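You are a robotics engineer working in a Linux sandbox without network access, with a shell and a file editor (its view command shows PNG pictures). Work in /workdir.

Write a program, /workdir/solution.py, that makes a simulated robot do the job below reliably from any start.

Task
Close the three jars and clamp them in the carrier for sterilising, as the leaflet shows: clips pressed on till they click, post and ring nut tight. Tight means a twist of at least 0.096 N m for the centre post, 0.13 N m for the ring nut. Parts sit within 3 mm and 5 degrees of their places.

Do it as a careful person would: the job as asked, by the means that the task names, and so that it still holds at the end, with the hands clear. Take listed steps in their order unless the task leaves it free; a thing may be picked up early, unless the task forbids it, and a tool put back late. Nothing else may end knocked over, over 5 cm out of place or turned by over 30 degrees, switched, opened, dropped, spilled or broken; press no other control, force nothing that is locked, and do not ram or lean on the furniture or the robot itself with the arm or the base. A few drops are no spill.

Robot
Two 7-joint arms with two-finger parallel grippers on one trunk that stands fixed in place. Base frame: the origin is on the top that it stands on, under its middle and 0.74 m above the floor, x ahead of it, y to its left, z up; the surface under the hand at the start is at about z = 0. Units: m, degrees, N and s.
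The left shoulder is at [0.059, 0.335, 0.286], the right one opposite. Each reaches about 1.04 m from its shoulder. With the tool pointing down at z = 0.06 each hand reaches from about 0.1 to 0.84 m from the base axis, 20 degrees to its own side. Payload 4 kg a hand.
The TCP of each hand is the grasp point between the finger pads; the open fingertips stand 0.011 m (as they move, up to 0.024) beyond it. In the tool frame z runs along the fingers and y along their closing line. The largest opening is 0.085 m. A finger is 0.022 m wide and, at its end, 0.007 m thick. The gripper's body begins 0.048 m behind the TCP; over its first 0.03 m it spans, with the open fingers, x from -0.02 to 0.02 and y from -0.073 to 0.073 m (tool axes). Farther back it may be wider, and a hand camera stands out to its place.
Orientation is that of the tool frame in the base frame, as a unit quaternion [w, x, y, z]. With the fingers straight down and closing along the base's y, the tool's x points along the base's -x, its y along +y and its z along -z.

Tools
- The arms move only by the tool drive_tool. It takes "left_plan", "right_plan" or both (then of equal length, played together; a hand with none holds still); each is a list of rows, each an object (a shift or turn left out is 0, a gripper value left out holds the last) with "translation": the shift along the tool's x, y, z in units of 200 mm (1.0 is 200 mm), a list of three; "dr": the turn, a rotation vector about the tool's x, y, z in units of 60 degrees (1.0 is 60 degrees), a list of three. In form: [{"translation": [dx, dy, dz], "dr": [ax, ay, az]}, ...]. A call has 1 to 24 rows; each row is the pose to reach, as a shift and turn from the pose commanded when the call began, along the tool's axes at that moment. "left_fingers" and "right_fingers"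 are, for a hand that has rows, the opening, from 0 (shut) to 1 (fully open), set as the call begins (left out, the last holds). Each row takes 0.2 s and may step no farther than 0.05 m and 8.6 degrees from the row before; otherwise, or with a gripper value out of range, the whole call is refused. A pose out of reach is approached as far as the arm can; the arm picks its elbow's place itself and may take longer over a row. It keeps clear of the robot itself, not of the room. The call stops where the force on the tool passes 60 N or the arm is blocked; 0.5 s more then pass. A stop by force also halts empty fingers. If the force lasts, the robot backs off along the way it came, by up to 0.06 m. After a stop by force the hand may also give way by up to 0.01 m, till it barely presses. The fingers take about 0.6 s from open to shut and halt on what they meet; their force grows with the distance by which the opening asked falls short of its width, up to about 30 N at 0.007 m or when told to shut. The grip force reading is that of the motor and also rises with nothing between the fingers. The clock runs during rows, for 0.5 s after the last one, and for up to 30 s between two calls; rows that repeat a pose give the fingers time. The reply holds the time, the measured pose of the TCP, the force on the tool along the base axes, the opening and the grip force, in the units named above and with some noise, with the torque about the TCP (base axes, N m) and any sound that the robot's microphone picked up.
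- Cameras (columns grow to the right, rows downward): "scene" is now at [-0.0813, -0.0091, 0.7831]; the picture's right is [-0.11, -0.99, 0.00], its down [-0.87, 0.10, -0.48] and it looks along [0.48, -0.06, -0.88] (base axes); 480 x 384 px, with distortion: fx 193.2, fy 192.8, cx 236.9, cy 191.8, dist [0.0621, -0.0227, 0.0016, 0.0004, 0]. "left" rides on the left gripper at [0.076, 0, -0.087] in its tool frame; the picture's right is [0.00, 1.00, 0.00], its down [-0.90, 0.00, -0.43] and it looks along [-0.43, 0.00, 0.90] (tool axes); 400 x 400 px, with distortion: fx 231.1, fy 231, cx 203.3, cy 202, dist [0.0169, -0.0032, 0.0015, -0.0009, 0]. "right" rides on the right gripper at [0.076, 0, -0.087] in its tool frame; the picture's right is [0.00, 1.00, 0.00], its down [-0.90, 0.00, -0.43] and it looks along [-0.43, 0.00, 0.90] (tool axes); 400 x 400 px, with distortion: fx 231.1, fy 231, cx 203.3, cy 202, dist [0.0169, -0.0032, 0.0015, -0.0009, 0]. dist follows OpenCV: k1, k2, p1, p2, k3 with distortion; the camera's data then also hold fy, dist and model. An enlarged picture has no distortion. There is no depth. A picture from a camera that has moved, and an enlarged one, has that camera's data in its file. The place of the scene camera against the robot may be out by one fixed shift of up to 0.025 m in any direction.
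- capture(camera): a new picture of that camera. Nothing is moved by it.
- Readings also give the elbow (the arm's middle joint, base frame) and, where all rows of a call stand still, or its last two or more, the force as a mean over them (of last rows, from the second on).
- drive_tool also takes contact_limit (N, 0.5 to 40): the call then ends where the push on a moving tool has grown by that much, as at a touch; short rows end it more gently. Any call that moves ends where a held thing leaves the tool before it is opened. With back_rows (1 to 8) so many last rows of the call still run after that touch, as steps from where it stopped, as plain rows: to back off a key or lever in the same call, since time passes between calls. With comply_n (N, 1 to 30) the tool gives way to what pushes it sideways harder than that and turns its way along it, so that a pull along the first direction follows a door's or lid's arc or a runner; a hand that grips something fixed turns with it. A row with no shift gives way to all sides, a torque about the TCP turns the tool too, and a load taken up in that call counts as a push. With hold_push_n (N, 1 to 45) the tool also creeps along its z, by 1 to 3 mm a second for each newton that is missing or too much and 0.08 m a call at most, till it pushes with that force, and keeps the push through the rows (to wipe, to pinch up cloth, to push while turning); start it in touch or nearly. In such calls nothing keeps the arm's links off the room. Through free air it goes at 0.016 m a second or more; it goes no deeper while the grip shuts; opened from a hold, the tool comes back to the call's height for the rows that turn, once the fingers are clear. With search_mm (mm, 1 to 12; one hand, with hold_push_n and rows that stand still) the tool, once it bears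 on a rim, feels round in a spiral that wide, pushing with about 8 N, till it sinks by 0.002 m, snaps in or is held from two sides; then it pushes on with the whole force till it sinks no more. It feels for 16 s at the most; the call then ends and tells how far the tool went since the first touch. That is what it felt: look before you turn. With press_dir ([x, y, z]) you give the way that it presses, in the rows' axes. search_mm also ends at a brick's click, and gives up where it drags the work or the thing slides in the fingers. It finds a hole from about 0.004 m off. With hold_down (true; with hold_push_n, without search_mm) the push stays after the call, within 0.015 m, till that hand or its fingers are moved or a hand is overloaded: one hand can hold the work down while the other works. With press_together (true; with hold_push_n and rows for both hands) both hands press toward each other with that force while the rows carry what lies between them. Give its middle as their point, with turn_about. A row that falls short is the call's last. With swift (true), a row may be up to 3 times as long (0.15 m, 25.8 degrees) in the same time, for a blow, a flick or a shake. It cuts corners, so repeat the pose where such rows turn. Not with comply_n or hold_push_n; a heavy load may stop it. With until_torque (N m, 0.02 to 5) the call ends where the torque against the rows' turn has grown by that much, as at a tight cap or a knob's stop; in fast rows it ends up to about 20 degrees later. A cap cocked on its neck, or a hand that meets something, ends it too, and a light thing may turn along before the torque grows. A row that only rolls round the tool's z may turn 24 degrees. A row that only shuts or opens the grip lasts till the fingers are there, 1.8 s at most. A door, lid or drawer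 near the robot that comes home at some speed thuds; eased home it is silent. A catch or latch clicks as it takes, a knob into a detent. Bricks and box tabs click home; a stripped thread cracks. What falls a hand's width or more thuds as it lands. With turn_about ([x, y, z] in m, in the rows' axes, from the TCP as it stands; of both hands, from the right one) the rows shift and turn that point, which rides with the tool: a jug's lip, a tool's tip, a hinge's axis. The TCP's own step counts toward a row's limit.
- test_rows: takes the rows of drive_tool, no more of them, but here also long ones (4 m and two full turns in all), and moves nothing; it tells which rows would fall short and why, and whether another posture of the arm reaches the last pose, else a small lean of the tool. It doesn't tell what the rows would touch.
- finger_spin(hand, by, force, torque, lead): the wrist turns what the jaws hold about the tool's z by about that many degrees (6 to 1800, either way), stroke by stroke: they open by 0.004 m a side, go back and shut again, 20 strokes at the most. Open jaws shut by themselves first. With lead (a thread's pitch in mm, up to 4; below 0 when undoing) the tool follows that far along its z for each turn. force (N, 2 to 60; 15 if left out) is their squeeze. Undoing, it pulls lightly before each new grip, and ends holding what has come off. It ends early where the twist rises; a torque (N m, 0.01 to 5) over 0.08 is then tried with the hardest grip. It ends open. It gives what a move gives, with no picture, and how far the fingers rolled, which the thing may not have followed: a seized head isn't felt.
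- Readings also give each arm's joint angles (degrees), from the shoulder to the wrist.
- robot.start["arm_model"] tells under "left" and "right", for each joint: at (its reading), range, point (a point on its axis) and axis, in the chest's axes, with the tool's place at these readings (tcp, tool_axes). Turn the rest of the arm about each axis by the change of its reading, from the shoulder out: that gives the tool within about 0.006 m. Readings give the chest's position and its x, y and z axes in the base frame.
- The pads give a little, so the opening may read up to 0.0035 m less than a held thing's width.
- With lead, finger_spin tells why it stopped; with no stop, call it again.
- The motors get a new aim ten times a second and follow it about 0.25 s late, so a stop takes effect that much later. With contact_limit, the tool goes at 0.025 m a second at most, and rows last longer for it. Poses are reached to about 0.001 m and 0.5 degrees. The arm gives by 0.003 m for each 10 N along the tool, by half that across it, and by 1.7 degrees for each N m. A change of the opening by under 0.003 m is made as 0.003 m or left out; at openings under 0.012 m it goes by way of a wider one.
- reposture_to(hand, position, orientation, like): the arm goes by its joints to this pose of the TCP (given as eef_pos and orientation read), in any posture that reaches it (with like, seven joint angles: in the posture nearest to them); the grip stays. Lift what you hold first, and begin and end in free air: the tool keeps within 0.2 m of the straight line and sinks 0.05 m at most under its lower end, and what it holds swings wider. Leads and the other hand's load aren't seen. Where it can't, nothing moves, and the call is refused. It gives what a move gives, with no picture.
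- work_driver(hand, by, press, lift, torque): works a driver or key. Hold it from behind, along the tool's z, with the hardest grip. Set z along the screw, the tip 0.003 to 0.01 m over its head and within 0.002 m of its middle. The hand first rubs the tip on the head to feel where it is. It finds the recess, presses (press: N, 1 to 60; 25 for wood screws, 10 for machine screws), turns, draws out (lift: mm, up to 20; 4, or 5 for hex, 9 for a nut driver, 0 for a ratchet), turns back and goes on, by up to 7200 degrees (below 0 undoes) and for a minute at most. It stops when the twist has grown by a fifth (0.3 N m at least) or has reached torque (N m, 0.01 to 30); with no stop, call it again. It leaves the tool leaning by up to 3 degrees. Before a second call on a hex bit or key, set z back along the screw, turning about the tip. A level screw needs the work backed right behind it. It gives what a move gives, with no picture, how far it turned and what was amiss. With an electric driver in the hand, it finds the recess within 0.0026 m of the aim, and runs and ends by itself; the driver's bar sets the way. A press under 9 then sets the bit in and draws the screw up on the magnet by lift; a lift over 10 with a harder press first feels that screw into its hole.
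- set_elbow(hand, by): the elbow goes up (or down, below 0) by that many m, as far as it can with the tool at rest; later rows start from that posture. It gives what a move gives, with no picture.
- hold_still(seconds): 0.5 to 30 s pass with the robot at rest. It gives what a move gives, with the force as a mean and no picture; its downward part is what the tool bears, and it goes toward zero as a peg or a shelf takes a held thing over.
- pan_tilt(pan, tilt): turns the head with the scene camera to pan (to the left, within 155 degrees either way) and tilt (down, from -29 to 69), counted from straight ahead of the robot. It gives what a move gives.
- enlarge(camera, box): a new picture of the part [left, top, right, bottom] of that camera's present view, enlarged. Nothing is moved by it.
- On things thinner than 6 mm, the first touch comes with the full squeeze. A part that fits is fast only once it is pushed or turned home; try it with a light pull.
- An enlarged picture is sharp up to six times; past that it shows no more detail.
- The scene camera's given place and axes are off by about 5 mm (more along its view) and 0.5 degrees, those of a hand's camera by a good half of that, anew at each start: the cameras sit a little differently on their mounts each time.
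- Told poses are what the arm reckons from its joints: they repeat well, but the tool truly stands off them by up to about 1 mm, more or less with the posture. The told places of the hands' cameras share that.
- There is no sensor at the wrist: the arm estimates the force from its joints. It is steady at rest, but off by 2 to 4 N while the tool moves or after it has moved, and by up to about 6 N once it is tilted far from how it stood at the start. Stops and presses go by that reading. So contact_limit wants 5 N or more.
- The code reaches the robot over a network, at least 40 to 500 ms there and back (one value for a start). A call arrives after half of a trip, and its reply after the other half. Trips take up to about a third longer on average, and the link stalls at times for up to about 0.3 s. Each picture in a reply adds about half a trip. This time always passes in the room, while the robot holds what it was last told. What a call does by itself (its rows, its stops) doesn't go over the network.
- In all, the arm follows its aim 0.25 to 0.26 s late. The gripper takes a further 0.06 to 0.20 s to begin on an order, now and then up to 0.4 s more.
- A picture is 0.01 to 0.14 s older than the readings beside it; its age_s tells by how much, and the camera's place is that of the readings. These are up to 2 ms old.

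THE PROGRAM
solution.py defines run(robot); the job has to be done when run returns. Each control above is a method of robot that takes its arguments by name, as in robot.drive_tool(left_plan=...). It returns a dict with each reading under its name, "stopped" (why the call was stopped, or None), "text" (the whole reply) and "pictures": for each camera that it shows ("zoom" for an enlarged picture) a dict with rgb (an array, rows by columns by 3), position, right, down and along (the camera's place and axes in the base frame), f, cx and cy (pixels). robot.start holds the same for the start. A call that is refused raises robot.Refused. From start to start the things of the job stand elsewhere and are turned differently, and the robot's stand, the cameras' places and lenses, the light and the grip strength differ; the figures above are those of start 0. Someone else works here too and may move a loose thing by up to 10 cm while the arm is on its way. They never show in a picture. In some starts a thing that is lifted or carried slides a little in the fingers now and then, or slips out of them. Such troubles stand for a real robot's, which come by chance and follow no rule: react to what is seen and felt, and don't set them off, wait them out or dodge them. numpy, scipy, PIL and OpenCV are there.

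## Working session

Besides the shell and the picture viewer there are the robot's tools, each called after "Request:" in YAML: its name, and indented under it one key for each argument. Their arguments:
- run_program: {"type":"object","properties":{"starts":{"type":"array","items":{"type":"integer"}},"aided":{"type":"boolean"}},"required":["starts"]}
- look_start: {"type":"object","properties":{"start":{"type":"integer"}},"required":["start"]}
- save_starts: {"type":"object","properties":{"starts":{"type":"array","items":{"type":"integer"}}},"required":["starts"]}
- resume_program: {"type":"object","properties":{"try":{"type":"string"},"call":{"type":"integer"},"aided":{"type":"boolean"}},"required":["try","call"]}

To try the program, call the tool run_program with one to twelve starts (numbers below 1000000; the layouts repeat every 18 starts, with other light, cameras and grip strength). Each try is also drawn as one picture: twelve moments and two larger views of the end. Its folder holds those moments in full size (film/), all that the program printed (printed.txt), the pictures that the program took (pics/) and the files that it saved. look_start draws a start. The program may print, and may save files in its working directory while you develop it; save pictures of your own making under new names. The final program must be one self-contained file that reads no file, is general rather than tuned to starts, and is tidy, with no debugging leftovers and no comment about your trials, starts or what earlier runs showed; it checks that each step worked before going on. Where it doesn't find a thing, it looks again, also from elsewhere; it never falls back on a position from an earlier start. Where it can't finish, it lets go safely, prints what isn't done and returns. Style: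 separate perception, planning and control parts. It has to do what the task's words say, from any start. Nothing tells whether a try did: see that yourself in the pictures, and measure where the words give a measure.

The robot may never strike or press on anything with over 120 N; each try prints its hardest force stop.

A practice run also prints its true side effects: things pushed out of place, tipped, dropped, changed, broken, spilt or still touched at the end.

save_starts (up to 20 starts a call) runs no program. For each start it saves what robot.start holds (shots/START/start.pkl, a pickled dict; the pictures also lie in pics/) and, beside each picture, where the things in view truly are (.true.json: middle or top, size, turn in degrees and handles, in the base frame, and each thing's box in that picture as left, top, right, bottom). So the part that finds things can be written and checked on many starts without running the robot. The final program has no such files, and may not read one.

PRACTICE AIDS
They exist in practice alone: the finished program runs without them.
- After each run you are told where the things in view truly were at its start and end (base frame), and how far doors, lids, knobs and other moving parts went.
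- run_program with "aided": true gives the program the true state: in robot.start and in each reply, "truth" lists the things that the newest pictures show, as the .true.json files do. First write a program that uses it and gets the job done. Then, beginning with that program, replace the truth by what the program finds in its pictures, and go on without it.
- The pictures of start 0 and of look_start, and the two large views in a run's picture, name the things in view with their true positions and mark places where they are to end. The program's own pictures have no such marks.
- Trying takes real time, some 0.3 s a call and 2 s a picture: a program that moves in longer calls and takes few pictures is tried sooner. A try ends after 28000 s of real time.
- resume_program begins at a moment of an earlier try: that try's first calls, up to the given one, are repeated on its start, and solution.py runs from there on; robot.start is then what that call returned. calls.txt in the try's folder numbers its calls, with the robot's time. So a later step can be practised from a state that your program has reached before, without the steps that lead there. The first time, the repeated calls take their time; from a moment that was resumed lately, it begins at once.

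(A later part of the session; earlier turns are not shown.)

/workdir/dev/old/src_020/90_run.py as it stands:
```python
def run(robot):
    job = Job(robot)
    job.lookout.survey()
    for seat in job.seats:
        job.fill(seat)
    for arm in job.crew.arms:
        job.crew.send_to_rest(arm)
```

```bash
cd /workdir && wc -l src/* && cat build.sh && ./build.sh && python tools/lint.py; ls runs | tail -30
```

```text
    36 src/00_head.py
   224 src/10_geometry.py
    90 src/20_parts.py
   114 src/30_picture.py
   128 src/32_fit.py
   209 src/34_search.py
   107 src/40_kin.py
   366 src/42_space.py
    53 src/44_views.py
    97 src/46_grips.py
   231 src/48_moves.py
   206 src/50_arm.py
   302 src/60_lookout.py
   132 src/70_handler.py
   158 src/80_job.py
    13 src/90_run.py
  2466 total
#!/bin/bash
# build.sh [experiment file [state.pkl]]: without one, the final program
cd /workdir
if [ -n "$1" ]; then cat $(ls src/*.py | grep -v 90_) dev/dbg.py "$1" > solution.py; else cat src/*.py > solution.py; fi
if [ -n "$2" ]; then echo "BLOB='$(base64 -w0 $2)'" >> solution.py; fi
python3 -m py_compile solution.py && rm -rf __pycache__
unused ['slanted']
unknown attributes ['Refused', 'start', 'vertices']
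unread attributes []
lines 2466 longest 135 over 120: 31
013_start18
013_start19
013_start20
013_start21
013_start22
013_start23
013_start24
013_start25
013_start26
015_start0
015_start4
016_start0
017_start0
017_start1
017_start2
017_start4
017_start6
017_start8
018_start0
019_start0
020_start0
020_start4
021_start11
021_start14
021_start4
021_start9
022_start11
022_start14
022_start4
022_start9
```

```bash
cd /workdir && cat src/80_job.py src/90_run.py
```

```text
# ======================================================================================
# Control: the job
# ======================================================================================

POST_TORQUE, NUT_TORQUE = 0.15, 0.2
THREAD_PITCH = 1.25 * MM
CLIP_PUSHES = (15, 25, 35, 45)


class Fitter:
    """Fits a part that hangs lined up over its seat, each kind in its own way, and makes sure that it is home."""

    def __init__(self, handler):
        self.handler, self.lookout = handler, handler.lookout

    def fit(self, move, seat):
        arm, part = move.arm, move.part
        goal = self.handler.line_up(arm, seat, move.goals)
        ways = {POST: self.screw_post, SEAL: self.roll_seal, LID: self.seat_lid, CLIP: self.press_clip, NUT: self.screw_nut}
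        ways.get(part.kind, self.slip_on)(arm, goal)
        self.handler.let_go(arm, move.grip.opening)
        part.pose = goal
        if part.kind in (JAR, SEAL, HOLDER):
            self.lookout.check_seat(arm, part)
        part.fitted, seat.part = True, part

    def slip_on(self, arm, goal):
        self.handler.insert(arm, goal, 3 * MM)

    def roll_seal(self, arm, goal):
        way = way_in(SEAL, goal) @ inverse(arm.load.hold)
        arm.move(way[0], step=5 * MM)
        if arm.drive(polyline(way, step=2.5 * MM, angle=2.5), contact_limit=20)["stopped"]:
            raise Setback("the seal catches on the jar's neck")

    def seat_lid(self, arm, goal):
        if self.handler.insert(arm, goal, 5 * MM) > 1.2 * MM and self.handler.lower(arm, goal, 15) > 2.5 * MM:
            raise Setback("the lid does not come down on its seal")

    def press_clip(self, arm, goal):
        clicks = arm.link.clicks
        self.handler.insert(arm, goal, 6 * MM)
        for push in CLIP_PUSHES:
            if arm.link.clicks == clicks:
                arm.stay(6, hold_push_n=push)
        if arm.link.clicks == clicks:
            raise Setback("the clip does not click")

    def start_thread(self, arm, goal):
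        """Sets the load on its stud, with the tool along it, and returns about how far it has to turn."""
        height = self.handler.insert(arm, goal, 12.5 * MM if arm.load.part.kind is NUT else 9 * MM)
        load, tool = arm.load, arm.aim
        if pitch(tool) > 1.5 or norm(load.hold[:2, 3]) > 2 * MM:
            arm.stay(1, opening=load.opening + 0.012)
            arm.move(frame(np.r_[load.part.pose[:2, 3], tool[2, 3]], tool[:3, 1], -Z), step=2 * MM, settle=1)
            arm.load = Load(load.opening, load.part, inverse(arm.tool) @ load.part.pose, load.origin)
        return 360 * height / THREAD_PITCH

    @staticmethod
    def tighten(stroke, expected):
        """Makes strokes till two in a row are ended by the twist; returns the angle, and whether it is as expected."""
        turned, stops = 0, 0
        while stops < 2 and turned < expected + 900:
            angle, stopped = stroke()
            turned += max(angle, 5)
            stops = stopped * (stops * (angle < 30) + 1)
        return turned, stops == 2 and turned > expected - 600

    def screw_post(self, arm, goal):
        expected = self.start_thread(arm, goal)
        turned, tight = self.tighten(lambda: arm.spin(720, THREAD_PITCH, torque=POST_TORQUE), expected)
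        if not tight:
            while turned > -360 and not arm.holds(arm.load.opening):
                turned -= max(abs(arm.spin(-720, THREAD_PITCH)[0]), 90)
            arm.close_on(arm.load.opening)
            raise Setback("the post does not screw down")

    @staticmethod
    def nut_stroke(arm, axis, way=1):
        """Takes a fresh hold of the nut's ring, half a turn back if the wrist needs that, and gives it a quarter turn."""
        if arm.kinematics.roll_room(arm.posture, way) < 105:
            arm.stay(1, opening=0.05)
            arm.wind(axis, -180 * way, 7.5)
        else:
            arm.stay(1, opening=0.016)
        if not arm.close_on(arm.load.opening):
            raise Setback("the fingers did not close on the nut's ring")
        before = arm.tool
        stopped = arm.wind(axis, 90 * way, 3.75, THREAD_PITCH, until_torque=NUT_TORQUE if way > 0 else 1.0)["stopped"]
        return abs(turn_vector(before, arm.tool)[2]), bool(stopped)

    def screw_nut(self, arm, goal):
        expected = self.start_thread(arm, goal)
        axis = arm.load.part.pose[:3, 3]
        turned, tight = self.tighten(lambda: self.nut_stroke(arm, axis), expected)
        if not tight:
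            for _ in range(int(turned / 90) + 2):
                self.nut_stroke(arm, axis, -1)
            raise Setback("the nut does not screw down")


class Job:
    """Fills the seats one after the other, and recovers from what goes wrong."""

    MOVES, DEAD_ENDS = 12, 3

    def __init__(self, robot):
        self.link = Link(robot)
        self.crew = Crew(self.link, find_board(self.link))
        self.lookout, self.planner = Lookout(self.crew), Planner(self.crew.space)
        self.handler = Handler(self.crew, self.lookout)
        self.fitter, self.seats = Fitter(self.handler), assembly(self.lookout.carrier)

    def next_move(self, seat):
        """Plans a move; where there is none, the parts in question are marked to be measured anew."""
        self.lookout.find_again(seat.kind)
        try:
            return self.planner.next_move(seat, self.crew.arms_for)
        except Unreachable:
            for part in self.crew.space.loose(seat.kind):
                part.lost = True
            raise

    def make(self, move, seat):
        try:
            self.handler.pick(move)
            if move.seats:
                self.fitter.fit(move, seat)
            else:
                self.handler.set_down(move.arm, move.goals)
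        except Setback as setback:
            print(f"Setback: {setback}.")
            self.planner.failed.append((move.arm, move.part, move.grip))
            self.handler.clear_hand(move.arm)

    def fill(self, seat):
        for _ in range(self.MOVES):
            self.make(persist(self.next_move, seat, tries=self.DEAD_ENDS), seat)
            if seat.part:
                return
        raise Setback(f"the {seat.kind.name} could not be fitted")

    def do(self):
        self.lookout.survey()
        for seat in self.seats:
            self.fill(seat)

    def wind_up(self):
        """Leaves both hands empty and out of the way."""
        for arm in self.crew.arms:
            with contextlib.suppress(Setback):
                self.handler.clear_hand(arm)
                self.crew.send_to_rest(arm)

    def undone(self):
        return [seat.kind.name for seat in self.seats if not seat.part]


def run(robot):
    try:
        job = Job(robot)
    except Setback as setback:
        print(f"Nothing is done: {setback}.")
        return
    try:
        job.do()
    except Setback as setback:
        print(f"Giving up: {setback}.")
    finally:
        job.wind_up()
        print(f"Not fitted: {', '.join(job.undone())}." if job.undone() else "The jars are closed and clamped.")
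```

```bash
cd /workdir && cat src/70_handler.py; cat dev/exp_nut.py
```

```text
# ======================================================================================
# Control: picking and placing
# ======================================================================================

TOUCH = 6.0


class Handler:
    """Takes parts up and sets them down."""

    PROBES = [0 * X] + [radius * MM * heading(angle + 30 * ring) for ring, radius in enumerate((1.1, 2.2))
                        for angle in (0, 180, 60, 240, 120, 300)]

    def __init__(self, crew, lookout):
        self.crew, self.space, self.lookout = crew, crew.space, lookout

    def pick(self, move):
        """Takes the part of a move and lifts it a little."""
        arm, part, grip = self.crew.call_on(move.arm), move.part, move.grip
        arm.set_opening(grip.opening)
        arm.go(*move.way)
        self.lookout.confirm(arm, part)
        try:
            self.close_in(arm, part, grip)
        except Setback:
            self.let_go(arm, grip.opening)
            raise
        self.lookout.measure_hold(arm, part, grip.width)
        arm.move(lifted(arm.aim, 0.025), step=0.008)
        self.check_hold(arm)

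    def close_in(self, arm, part, grip):
        tool = part.pose @ grip.approach
        reply = arm.drive(polyline([arm.aim, backed_off(tool, 0.8 * BACK_OFF), tool], step=0.01), contact_limit=8)
        if reply["stopped"] and gap(arm.tool, tool)[0] > 2 * MM:
            self.lookout.doubt(tool[:3, 3])
            raise Setback(f"the hand met something on its way to the {part.kind.name}")
        arm.true_up(tool)
        if not arm.close_on(grip.width):
            part.lost = True
            raise Setback(f"the fingers did not close on the {part.kind.name}")
        part.pose = tool @ inverse(grip.pose)

    @staticmethod
    def feel_hold(arm):
        part = arm.load.part
        part.pose = arm.tool @ arm.load.hold
        if not arm.holds(arm.load.opening):
            raise Setback(f"the {part.kind.name} has slipped out")

    def check_hold(self, arm):
        """Makes sure that the load is still in the fingers, and follows it where it has slid."""
        self.feel_hold(arm)
        self.lookout.follow_hold(arm)

    def carry_to(self, arm, goals, height, way=lambda goal: [goal]):
        """Brings the load to a height above the first goal that it can get to along its way, and returns that goal."""
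        for goal in goals[:5]:
            tools = way(goal) @ inverse(arm.load.hold)
            with contextlib.suppress(Unreachable):
                arm.go(lifted(goal @ inverse(arm.load.hold), height), *tools, backed_off(tools[-1]))
                self.check_hold(arm)
                return goal
        raise Setback(f"there is no free way with the {arm.load.part.kind.name}")

    def lower(self, arm, goal, force=TOUCH):
        """Lowers the load onto a goal till it touches, and returns by how much it stays above."""
        tool = goal @ inverse(arm.load.hold)
        touched = arm.move(lifted(tool, -8 * MM), step=3 * MM, contact_limit=force)["stopped"]
        self.feel_hold(arm)
        if not touched:
            raise Setback(f"the {arm.load.part.kind.name} finds nothing to rest on")
        return arm.tool[2, 3] - tool[2, 3]

    @staticmethod
    def let_go(arm, opening):
        if arm.load.part:
            arm.load.part.held = False
        arm.set_opening(opening)
        arm.move(backed_off(arm.aim), step=0.015)

    def set_down(self, arm, goals):
        """Sets the load down, to be looked at again as it has come to rest."""
        part, goal = arm.load.part, self.carry_to(arm, goals, 0.02)
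        if self.lower(arm, goal) > 8 * MM:
            self.lookout.doubt(goal[:3, 3])
        self.let_go(arm, min(arm.load.opening + 0.02, FULL_OPENING))
        part.lost = True

    def line_up(self, arm, seat, goals):
        """Brings the load just over its seat, by pictures of both, and returns the pose in which it is to end."""
        self.carry_to(arm, goals, seat.rise + 0.016, functools.partial(way_in, seat.kind))
        self.lookout.sight(arm, seat.support())
        goal = seat.nearest_pose(arm.load.part.pose)
        above = lifted(goal, seat.rise + 4 * MM)
        arm.move(above @ inverse(arm.load.hold), step=0.008, settle=1)
        self.check_hold(arm)
        arm.true_up(above @ inverse(arm.load.hold))
        return goal

    def insert(self, arm, goal, slack):
        """Lowers the lined-up load to within slack of a goal, and returns by how much it stays above.

        Where it catches, it is tried a little to each side.
        """
        above = arm.aim
        for offset in self.PROBES:
            if offset.any():
                arm.drive([above, shift(offset) @ above])
            if (height := self.lower(arm, shift(offset) @ goal)) < slack:
                return height
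        raise Setback(f"the {arm.load.part.kind.name} does not go down")

    def clear_hand(self, arm):
        """After a setback: puts what the hand still holds back where it came from, or else down where it is."""
        load = arm.load
        if not load.part:
            return
        if arm.holds(load.opening):
            with contextlib.suppress(Setback):
                arm.move(lifted(arm.aim, 0.03), step=0.01, contact_limit=20)
                self.check_hold(arm)
                return self.set_down(arm, [load.origin])
        if arm.holds(load.opening):
            arm.move(lifted(arm.aim, -arm.aim[2, 3]), step=0.01, contact_limit=TOUCH)
        load.part.pose, load.part.held, load.part.lost = arm.tool @ load.hold, False, True
        arm.set_opening(min(load.opening + 0.012, FULL_OPENING))
        tools = arm.aim[None]
        if arm.load.lowest(tools)[0] < self.space.clutter() + 0.01 or self.space.hand_room(tools, arm.load)[0] < 0.025:
            arm.move(backed_off(arm.aim), step=0.015, contact_limit=10)


def true_yaws(job):
    job.link.call('capture',camera='scene')
    return {t['name'].split()[-1]:(t['yaw'],round(t['centre'][0]*1e3),round(t['centre'][1]*1e3),round(t['centre'][2]*1e3)) for t in D.truth if t['name'].split()[-1] in('nut','post','holder','base')}
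def mz(arm,n=6):
    L=[]
    for _ in range(n): arm.link.call('hold_still',seconds=0.5); L.append(arm.reading('moment')[2])
    return '%.2f+-%.2f'%(np.mean(L),np.std(L))
def screw_post(self,arm,goal):
    global POST_TORQUE
    POST_TORQUE={4:0.15,11:0.2,9:0.25,14:0.3}[WHO]
    _screw_post(self,arm,goal); log('post',POST_TORQUE,true_yaws(D.job),loud=True)
    if WHO==4:
        for tq in (0.15,0.2,0.25,0.3,0.4,0.5,0.7,1.0):
            r=arm.spin(40,THREAD_PITCH,torque=tq); log('ladder',tq,r,true_yaws(D.job),loud=True)
            if not r[1]: break
        raise Enough()
_screw_post=Fitter.screw_post; Fitter.screw_post=screw_post
def regrip(arm,axis,need=105):
    if arm.kinematics.roll_room(arm.posture,1)<need:
        arm.stay(1,opening=0.05); arm.wind(axis,-180,7.5)
    else: arm.stay(1,opening=0.016)
    assert arm.close_on(arm.load.opening)
def stroke(arm,axis,angle,step,tq):
    regrip(arm,axis,angle+15); before=arm.tool
    st=arm.wind(axis,angle,step,THREAD_PITCH,until_torque=tq)['stopped']
    a=Rotation.from_matrix(before[:3,:3].T@arm.tool[:3,:3]).as_rotvec(degrees=True)[2]%360
    return (a if a<300 else a-360),bool(st)
def screw_nut(self,arm,goal):
    self.start_thread(arm,goal); axis=arm.load.part.pose[:3,3]; turned=0; L=[]
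    while turned<1950:
        a,st=stroke(arm,axis,min(170,2000-turned),7.1,{11:0.5,9:0.3,14:0.4}[WHO]); turned+=a; L.append('%.0f%s'%(a,'!'*st))
        if len(L)>25: break
    log('fast',' '.join(L),'%.0f'%turned,true_yaws(D.job),loud=True)
    if WHO==11:
        a,st=stroke(arm,axis,2120-turned,3.75,0.4); turned+=a; regrip(arm,axis,110); log('at %.0f'%turned,mz(arm),true_yaws(D.job),loud=True)
        for i in range(30):
            arm.wind(axis,3,1.5,THREAD_PITCH); turned+=3; m=mz(arm); y=true_yaws(D.job); log('at %.0f'%turned,m,[v[0] for v in y.values()])
            if abs(float(m.split('+')[0]))>0.9: break
        log('last %.0f'%turned,m,y,loud=True)
    if WHO==9:
        for tq in (0.2,0.2,0.2,0.2,0.2,0.3):
            regrip(arm,axis,130); before=arm.tool; r=arm.spin(90,THREAD_PITCH,torque=tq)
            log('spin',tq,r,'%.0f'%turn_vector(before,arm.tool)[2],true_yaws(D.job),loud=True)
    if WHO==14:
        for tq in (0.25,)*7+(0.35,0.35,0.5,0.5):
            r=stroke(arm,axis,48,2,tq); log('slow',tq,'%.0f'%r[0],r[1],mz(arm,3),true_yaws(D.job),loud=True)
Fitter.screw_nut=screw_nut
def run(robot):
    global WHO,SIM_LIMIT,LIMIT
    SIM_LIMIT=1300; LIMIT=4
    WHO={0.427:4,0.4391:9,0.5066:11,0.4502:14}[robot.start['left_eef_pos'][0]]
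    try:
        job=restore(robot,BLOBS[WHO],fresh=True)
        job.seats[-2].offset[2]=98.5*MM
        for seat in (job.seats[0],job.seats[-2],job.seats[-1]): job.fill(seat)
    except Exception: log(traceback.format_exc()[-300:],loud=True)
    log('END real %.0f min'%((time.time()-D.t0)/60),loud=True)
```

```bash
cd /workdir && cat src/00_head.py src/20_parts.py src/50_arm.py
```

```text
"""Closes three jars and clamps them in the sterilising carrier.

The steps follow the leaflet: centre post, jars, seals, lids, clips, holder, ring nut.
Lengths are in metres and angles in degrees; a pose is a 4 x 4 matrix in the base frame.
"""
import contextlib
import copy
import functools
import itertools

import cv2
import numpy as np
from scipy import ndimage
from scipy.spatial import ConvexHull
from scipy.spatial.transform import Rotation

MM = 0.001
X, Y, Z = np.eye(3)


class Setback(Exception):
    """A step did not work out, but may be tried again."""


class Unreachable(Setback):
    """There is no free way to a pose."""


def persist(step, *arguments, tries=3):
    """Takes a step, and takes it again if it does not work out."""
    for _ in range(tries - 1):
        with contextlib.suppress(Setback):
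            return step(*arguments)
    return step(*arguments)


# ======================================================================================
# The parts
# ======================================================================================

def block(xs, ys, zs, pose=np.eye(4)):
    return Box(xs, ys, zs, pose, scale=MM)


class Kind:
    """A kind of part, in a frame that has z up and its origin under the middle when it stands.

    solids give its shape; where it is of glass, shown are the edges that can be seen and opaque
    what hides things. A turn about z by period leaves it as it was (0: any turn does).
    rests are the directions in its frame that may point up when it lies on the table.
    colour is a hue, the spread of that hue and the least saturation.
    Rounded edges make it look smaller than it is: looks is the share that shows and the doubt about that.
    """

    def __init__(self, name, solids, period, rests=(Z,), colour=None, shown=None, opaque=None, spacing=2 * MM,
                 looks=(0.996, 0.005)):
        self.name, self.solids, self.period, self.rests, self.colour = name, solids, period, unit(rests), colour
        self.opaque = solids if opaque is None else opaque
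        self.edges = np.concatenate([solid.edges(spacing) for solid in shown or solids])
        self.surface = np.concatenate([solid.surface(1.5 * spacing) for solid in solids])
        self.hull = self.surface[ConvexHull(self.surface).vertices]
        self.extents = np.c_[self.hull.min(0), self.hull.max(0)]
        self.middle = self.extents.mean(1) * (1 if period == 360 else Z)
        self.radius = norm(self.hull - self.middle).max()
        self.outline = self.surface[::len(self.surface) // 150 + 1]
        share, self.doubt = looks
        self.edges[:, :3] = self.middle + share * (self.edges[:, :3] - self.middle)
        self.edges[:, 6] *= share


RED, ORANGE, BRASS, GREEN, PALE_GREEN = (7, 7, 0.45), (18, 6, 0.7), (41, 8, 0.78), (143, 25, 0.33), (130, 45, 0.16)
BOARD_TOP, STICK_HEIGHT = 10 * MM, 8 * MM
CARRIER_ON_BOARD = shift(0.04, 0, BOARD_TOP) @ turn(Z, 60)
RING_PLACES = [turn(Z, angle) @ shift(57 * MM, 0, 0) for angle in (0, 120, 240)]

BOARD = Kind("board", [block((-150, 150), (-350, 350), (0, 10))], 180, spacing=8 * MM)
STICKS = Kind("sticks", [block((-30, 30), (side * 8, side * 14), (-STICK_HEIGHT / MM, 0)) for side in (1, -1)], 180)
CARRIER = Kind("carrier", [Cylinder(98, (0, 6.5)), Cylinder(95, (6.5, 8.7)), Cylinder(11, (8.7, 14.3)), Cylinder(4, (14.3, 29))]
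               + [Cylinder(31.2, (8.7, 18.7), 29, place) for place in RING_PLACES], 120,
               spacing=4 * MM, looks=(0.996, 0.002))
POST = Kind("post", [Cylinder(9, (0, 97)), Cylinder(4, (97, 123)), Cylinder(2.9, (123, 124.3))], 0, (Z, X), BRASS,
            looks=(0.995, 0.02))
JAR = Kind("jar", [Cylinder(27.5, (0, 66.5)), Cylinder(31, (66.5, 70.5)), Cylinder(22.5, (70.5, 80))], 0,
           (Z, X + 0.05 * Z), RED, opaque=[Cylinder(24.9, (4.5, 59.5))], looks=(0.998, 0.002),
           shown=[Cylinder(24.9, (4.5, 59.5)), Cylinder(27.5, (1, 65)), Circle(31, 66.5), Circle(31, 70.5),
                  Circle(22.7, 70.5), Circle(21.4, 79.8), Circle(20, 78)])
SEAL = Kind("seal", [Cylinder(30.5, (0, 2.5), 23.1), block((30, 37.7), (-5, 5), (0, 2.5))], 360, colour=ORANGE,
            looks=(1.0, 0.002))
LID = Kind("lid", [Cylinder(30.7, (0, 12.3)), Cylinder(12.1, (12.3, 15))], 0, (Z, -Z), PALE_GREEN, opaque=[], looks=(0.993, 0.003),
           shown=[Cylinder(30.7, (0.2, 10.7)), Circle(29, 12.4), Circle(24.6, 0), Circle(23.7, 7.8),
                  Circle(12.1, 12.3), Circle(12.1, 15)])
CLIP = Kind("clip", [block((-34, 34), (-7, 7), (26, 28)), block((-9, 9), (-7, 7), (38, 40))]
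            + [block((side * a, side * b), (-7, 7), zs) for side in (1, -1)
               for a, b, zs in ((32.4, 34, (0, 26)), (30.4, 32.4, (1, 3)), (7, 9, (28, 38)))], 180, (Z, Y, X, -Z))
HOLDER = Kind("holder", [Cylinder(14, (0, 16.2), 4.4)]
              + [block((12, 65.8), (-7.5, 7.5), (0.5, 3.8), turn(Z, angle)) for angle in (0, 120, 240)], 120, (Z, -Z), GREEN,
              looks=(0.997, 0.012))
NUT = Kind("nut", [Cylinder(13.9, (0, 14.1)), Cylinder(12, (14.1, 17.2)), Torus(15.9, 6.4, shift(0, 0, 34.1 * MM) @ turn(X, 90))],
           180, (Z, Y - 0.29 * Z, Y + 0.8 * X, Y - 0.8 * X), BRASS)

STOCK = {SEAL: 3, HOLDER: 1, JAR: 3, LID: 3, NUT: 1, POST: 1, CLIP: 3}


class Part:
    """One thing on the table, with its pose as last seen; it is lost while that pose is not to be trusted."""

    def __init__(self, kind, pose):
        self.kind, self.pose = kind, pose
        self.held = self.lost = self.fitted = False

    def middle(self):
        return carry(self.pose, self.kind.middle)

    def placed(self, solids):
        return [moved(solid, self.pose) for solid in solids]

    def tilt(self):
        return angle_between(self.pose[:3, 2], Z)

    def foot(self):
        return carry(self.pose, self.kind.hull)[:, 2].min()

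    def bounds(self):
        return Box(*self.kind.extents, self.pose)


# ======================================================================================
# Control: one arm
# ======================================================================================

def read_pose(position, orientation):
    pose = shift(position)
    pose[:3, :3] = Rotation.from_quat(np.roll(orientation, -1)).as_matrix()
    return pose


class Link:
    """The connection to the robot; it keeps the newest readings and counts the clicks that were heard."""

    def __init__(self, robot):
        self.robot, self.readings, self.at_rest, self.clicks = robot, robot.start, True, 0

    def call(self, name, **arguments):
        try:
            reply = getattr(self.robot, name)(**arguments)
        except self.robot.Refused as refusal:
            raise Unreachable(f"{name} was refused: {refusal}") from refusal
        self.clicks += "snap" in reply["text"]
        if "left_eef_pos" in reply:
            self.readings, self.at_rest = reply, name == "hold_still"
        return reply

    def settle(self):
        """Lets the arms come fully to rest, so that the readings stay true."""
        if not self.at_rest:
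            self.call("hold_still", seconds=0.5)


class Arm:
    """Moves one arm. aim is the pose last commanded, tool the pose last measured."""

    MAX_ROWS = 24

    def __init__(self, link, side):
        self.link, self.side, self.sign = link, side, 1 if side == "left" else -1
        start = link.robot.start
        chest = frame(start["chest position"], *start["chest axes"][1:])
        self.kinematics = Kinematics(start["arm_model"][side], chest)
        self.aim = self.tool
        self.load = Load(FULL_OPENING)
        self.camera = Camera(start["pictures"][side], self.tool)
        self.router, self.resting, self.rest_posture = None, False, self.posture

    def reading(self, name):
        return np.array(self.link.readings[f"{self.side}_{name}"])

    @property
    def tool(self):
        return read_pose(self.reading("eef_pos"), self.reading("orientation"))

    @property
    def posture(self):
        return self.reading("joint angles")

    @property
    def opening(self):
        return float(self.reading("opening"))

    def holds(self, width):
        """Whether the fingers press on something of about this width."""
        return -4.5 * MM < self.opening - width < 3 * MM and self.reading("gripper_force") > 8

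    def drive(self, poses, opening=None, **options):
        """Runs through poses as rows, till the arm is stopped or falls short, and returns the last reply."""
        for first in range(0, len(poses), self.MAX_ROWS):
            batch = poses[first:first + self.MAX_ROWS]
            options[f"{self.side}_plan"] = [
                {"translation": (carry(inverse(self.aim), pose[:3, 3]) / 0.2).tolist(),
                 "dr": (turn_vector(self.aim, pose) / 60).tolist()} for pose in batch]
            if opening is not None:
                options[f"{self.side}_fingers"] = float(np.clip(opening / FULL_OPENING, 0, 1))
            reply = self.link.call("drive_tool", **options)
            self.aim = batch[-1]
            distance, angle = gap(self.aim, self.tool)
            if reply["stopped"] or "hold_push_n" in options or distance > 4 * MM or angle > 2:
                self.aim = self.tool
                break
        return reply

    def move(self, pose, step=0.04, settle=0, **options):
        return self.drive(list(line(self.aim, pose, step)) + [pose] * settle, **options)

    def stay(self, rows=2, **options):
        return self.drive([self.aim] * rows, **options)

    def wind(self, point, angle, step, lead=0.0, **options):
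        """Turns the tool clockwise round the vertical through a point, by step in each row, sinking by lead for each turn."""
        angles = np.linspace(0, angle, int(np.ceil(abs(angle) / step)) + 1)[1:]
        return self.drive([lifted(turned_about(self.aim, point, -Z, turned), -lead * turned / 360) for turned in angles], **options)

    def spin(self, angle, lead, **options):
        """Spins a round thing between the fingers; returns the angle and whether its twist ended that."""
        reply = self.link.call("finger_spin", hand=self.side, by=angle, force=20, lead=np.sign(angle) * lead / MM, **options)
        self.aim = self.tool
        return reply["fingers rolled"], bool(reply["stopped"])

    def swing(self, posture):
        """Goes to a posture by the joints, in stretches short enough to be taken as planned. Tells if it got there."""
        start = self.posture
        count = int(np.abs((posture - start) * [1, 1, 1, 1, 1, 1, 0.25]).max() / 35) + 1
        for between in np.linspace(start, posture, count + 1)[1:]:
            pose = self.kinematics.forward(between[None])[0][0]
            quaternion = np.roll(Rotation.from_matrix(pose[:3, :3]).as_quat(), 1)
            try:
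                reply = self.link.call("reposture_to", hand=self.side, position=pose[:3, 3].tolist(),
                                       orientation=quaternion.tolist(), like=between.tolist())
            except Unreachable:
                self.router.refused.append(between)
                return False
            self.aim = self.tool if reply["stopped"] else pose
            if reply["stopped"]:
                self.router.refused.append(between)
                raise Setback(f"the {self.side} arm was stopped: {reply['stopped']}")
            if np.abs(self.posture - between).max() > 20:
                return False
        return True

    def glide(self, path):
        """Goes along a path of poses, as long as the rest of it stays free. Tells if it got to the end."""
        while len(path):
            rows = self.router.sure_rows(path)
            if rows and (stopped := self.drive(path[:rows])["stopped"]):
                raise Setback(f"the {self.side} arm was stopped: {stopped}")
            if not rows or gap(self.aim, path[:rows][-1])[0] > 6 * MM:
                return False
            path = path[rows:]
        return True

    def travel(self, plan):
        """Follows the route that plan gives, and asks for a new one where the arm does not move as foreseen."""
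        for _ in range(4):
            route = plan()
            if not route:
                break
            if all(self.swing(where) if how == "joints" else self.glide(where) for how, where in route):
                return
        raise Unreachable(f"there is no free way for the {self.side} arm")

    def go(self, *legs, patience=40):
        """Goes to the first pose, in a posture from which the others can be reached in turn."""
        self.travel(lambda: self.router.route(legs, self.load, patience))

    def true_up(self, pose):
        """Takes out the small error with which the arm has come to rest."""
        self.link.settle()
        distance, angle = gap(pose, self.tool)
        if distance > 0.9 * MM or angle > 0.8:
            self.aim = self.tool
            self.move(pose, settle=1)

    def set_opening(self, opening):
        self.stay(1, opening=opening)
        self.load = Load(opening)

    def close_on(self, width):
        """Closes the fingers on something of this width, and tells whether they hold it."""
        self.stay(1, opening=max(width - 0.015, 0))
        return self.holds(width)

    def shoot(self, target, radius):
        """A picture of a ball round a point, from where the hand is."""
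        self.link.settle()
        reply = self.link.call("enlarge", camera=self.side, box=self.camera.window(self.tool, target, radius))
        return Picture(reply["pictures"]["zoom"], self.camera, self.tool, hand_solids(self.opening))

    def view(self, target, radius, height, **wishes):
        """Brings the camera to a good place for a picture of a ball round a point, and takes it."""
        poses = list(itertools.islice(view_poses(self, target, radius, height, **wishes), 6))
        ways = list(itertools.product((self.router.by_rows, self.router.by_joints), poses))
        self.travel(lambda: next(filter(None, (way([pose], self.load) for way, pose in ways)), None))
        return self.shoot(target, radius)


class Crew:
    """The two arms. One works while the other rests out of its way."""

    RESTS = {"left": shift(0.08, 0.42, 0.33) @ turn(Z, 150) @ DOWN, "right": shift(0.17, -0.26, 0.44) @ turn(Z, 180) @ DOWN}

    def __init__(self, link, board):
        self.arms = [Arm(link, side) for side in self.RESTS]
        self.space = Workspace(self.arms, board)
        for arm in self.arms:
            arm.router = Router(arm, self.space)

    def send_to_rest(self, arm):
        if not arm.resting:
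            arm.go(self.space.board @ self.RESTS[arm.side], patience=600)
            arm.resting, arm.rest_posture = True, arm.posture

    def call_on(self, arm):
        for other in self.arms:
            if other is not arm:
                self.send_to_rest(other)
        arm.resting = False
        return arm

    def arms_for(self, point):
        """Both arms, the handier for a point first; near the middle that is the one at work."""
        aside = carry(inverse(self.space.board), point)[1]
        return sorted(self.arms, key=lambda arm: 0.24 * arm.resting - aside * arm.sign)
```

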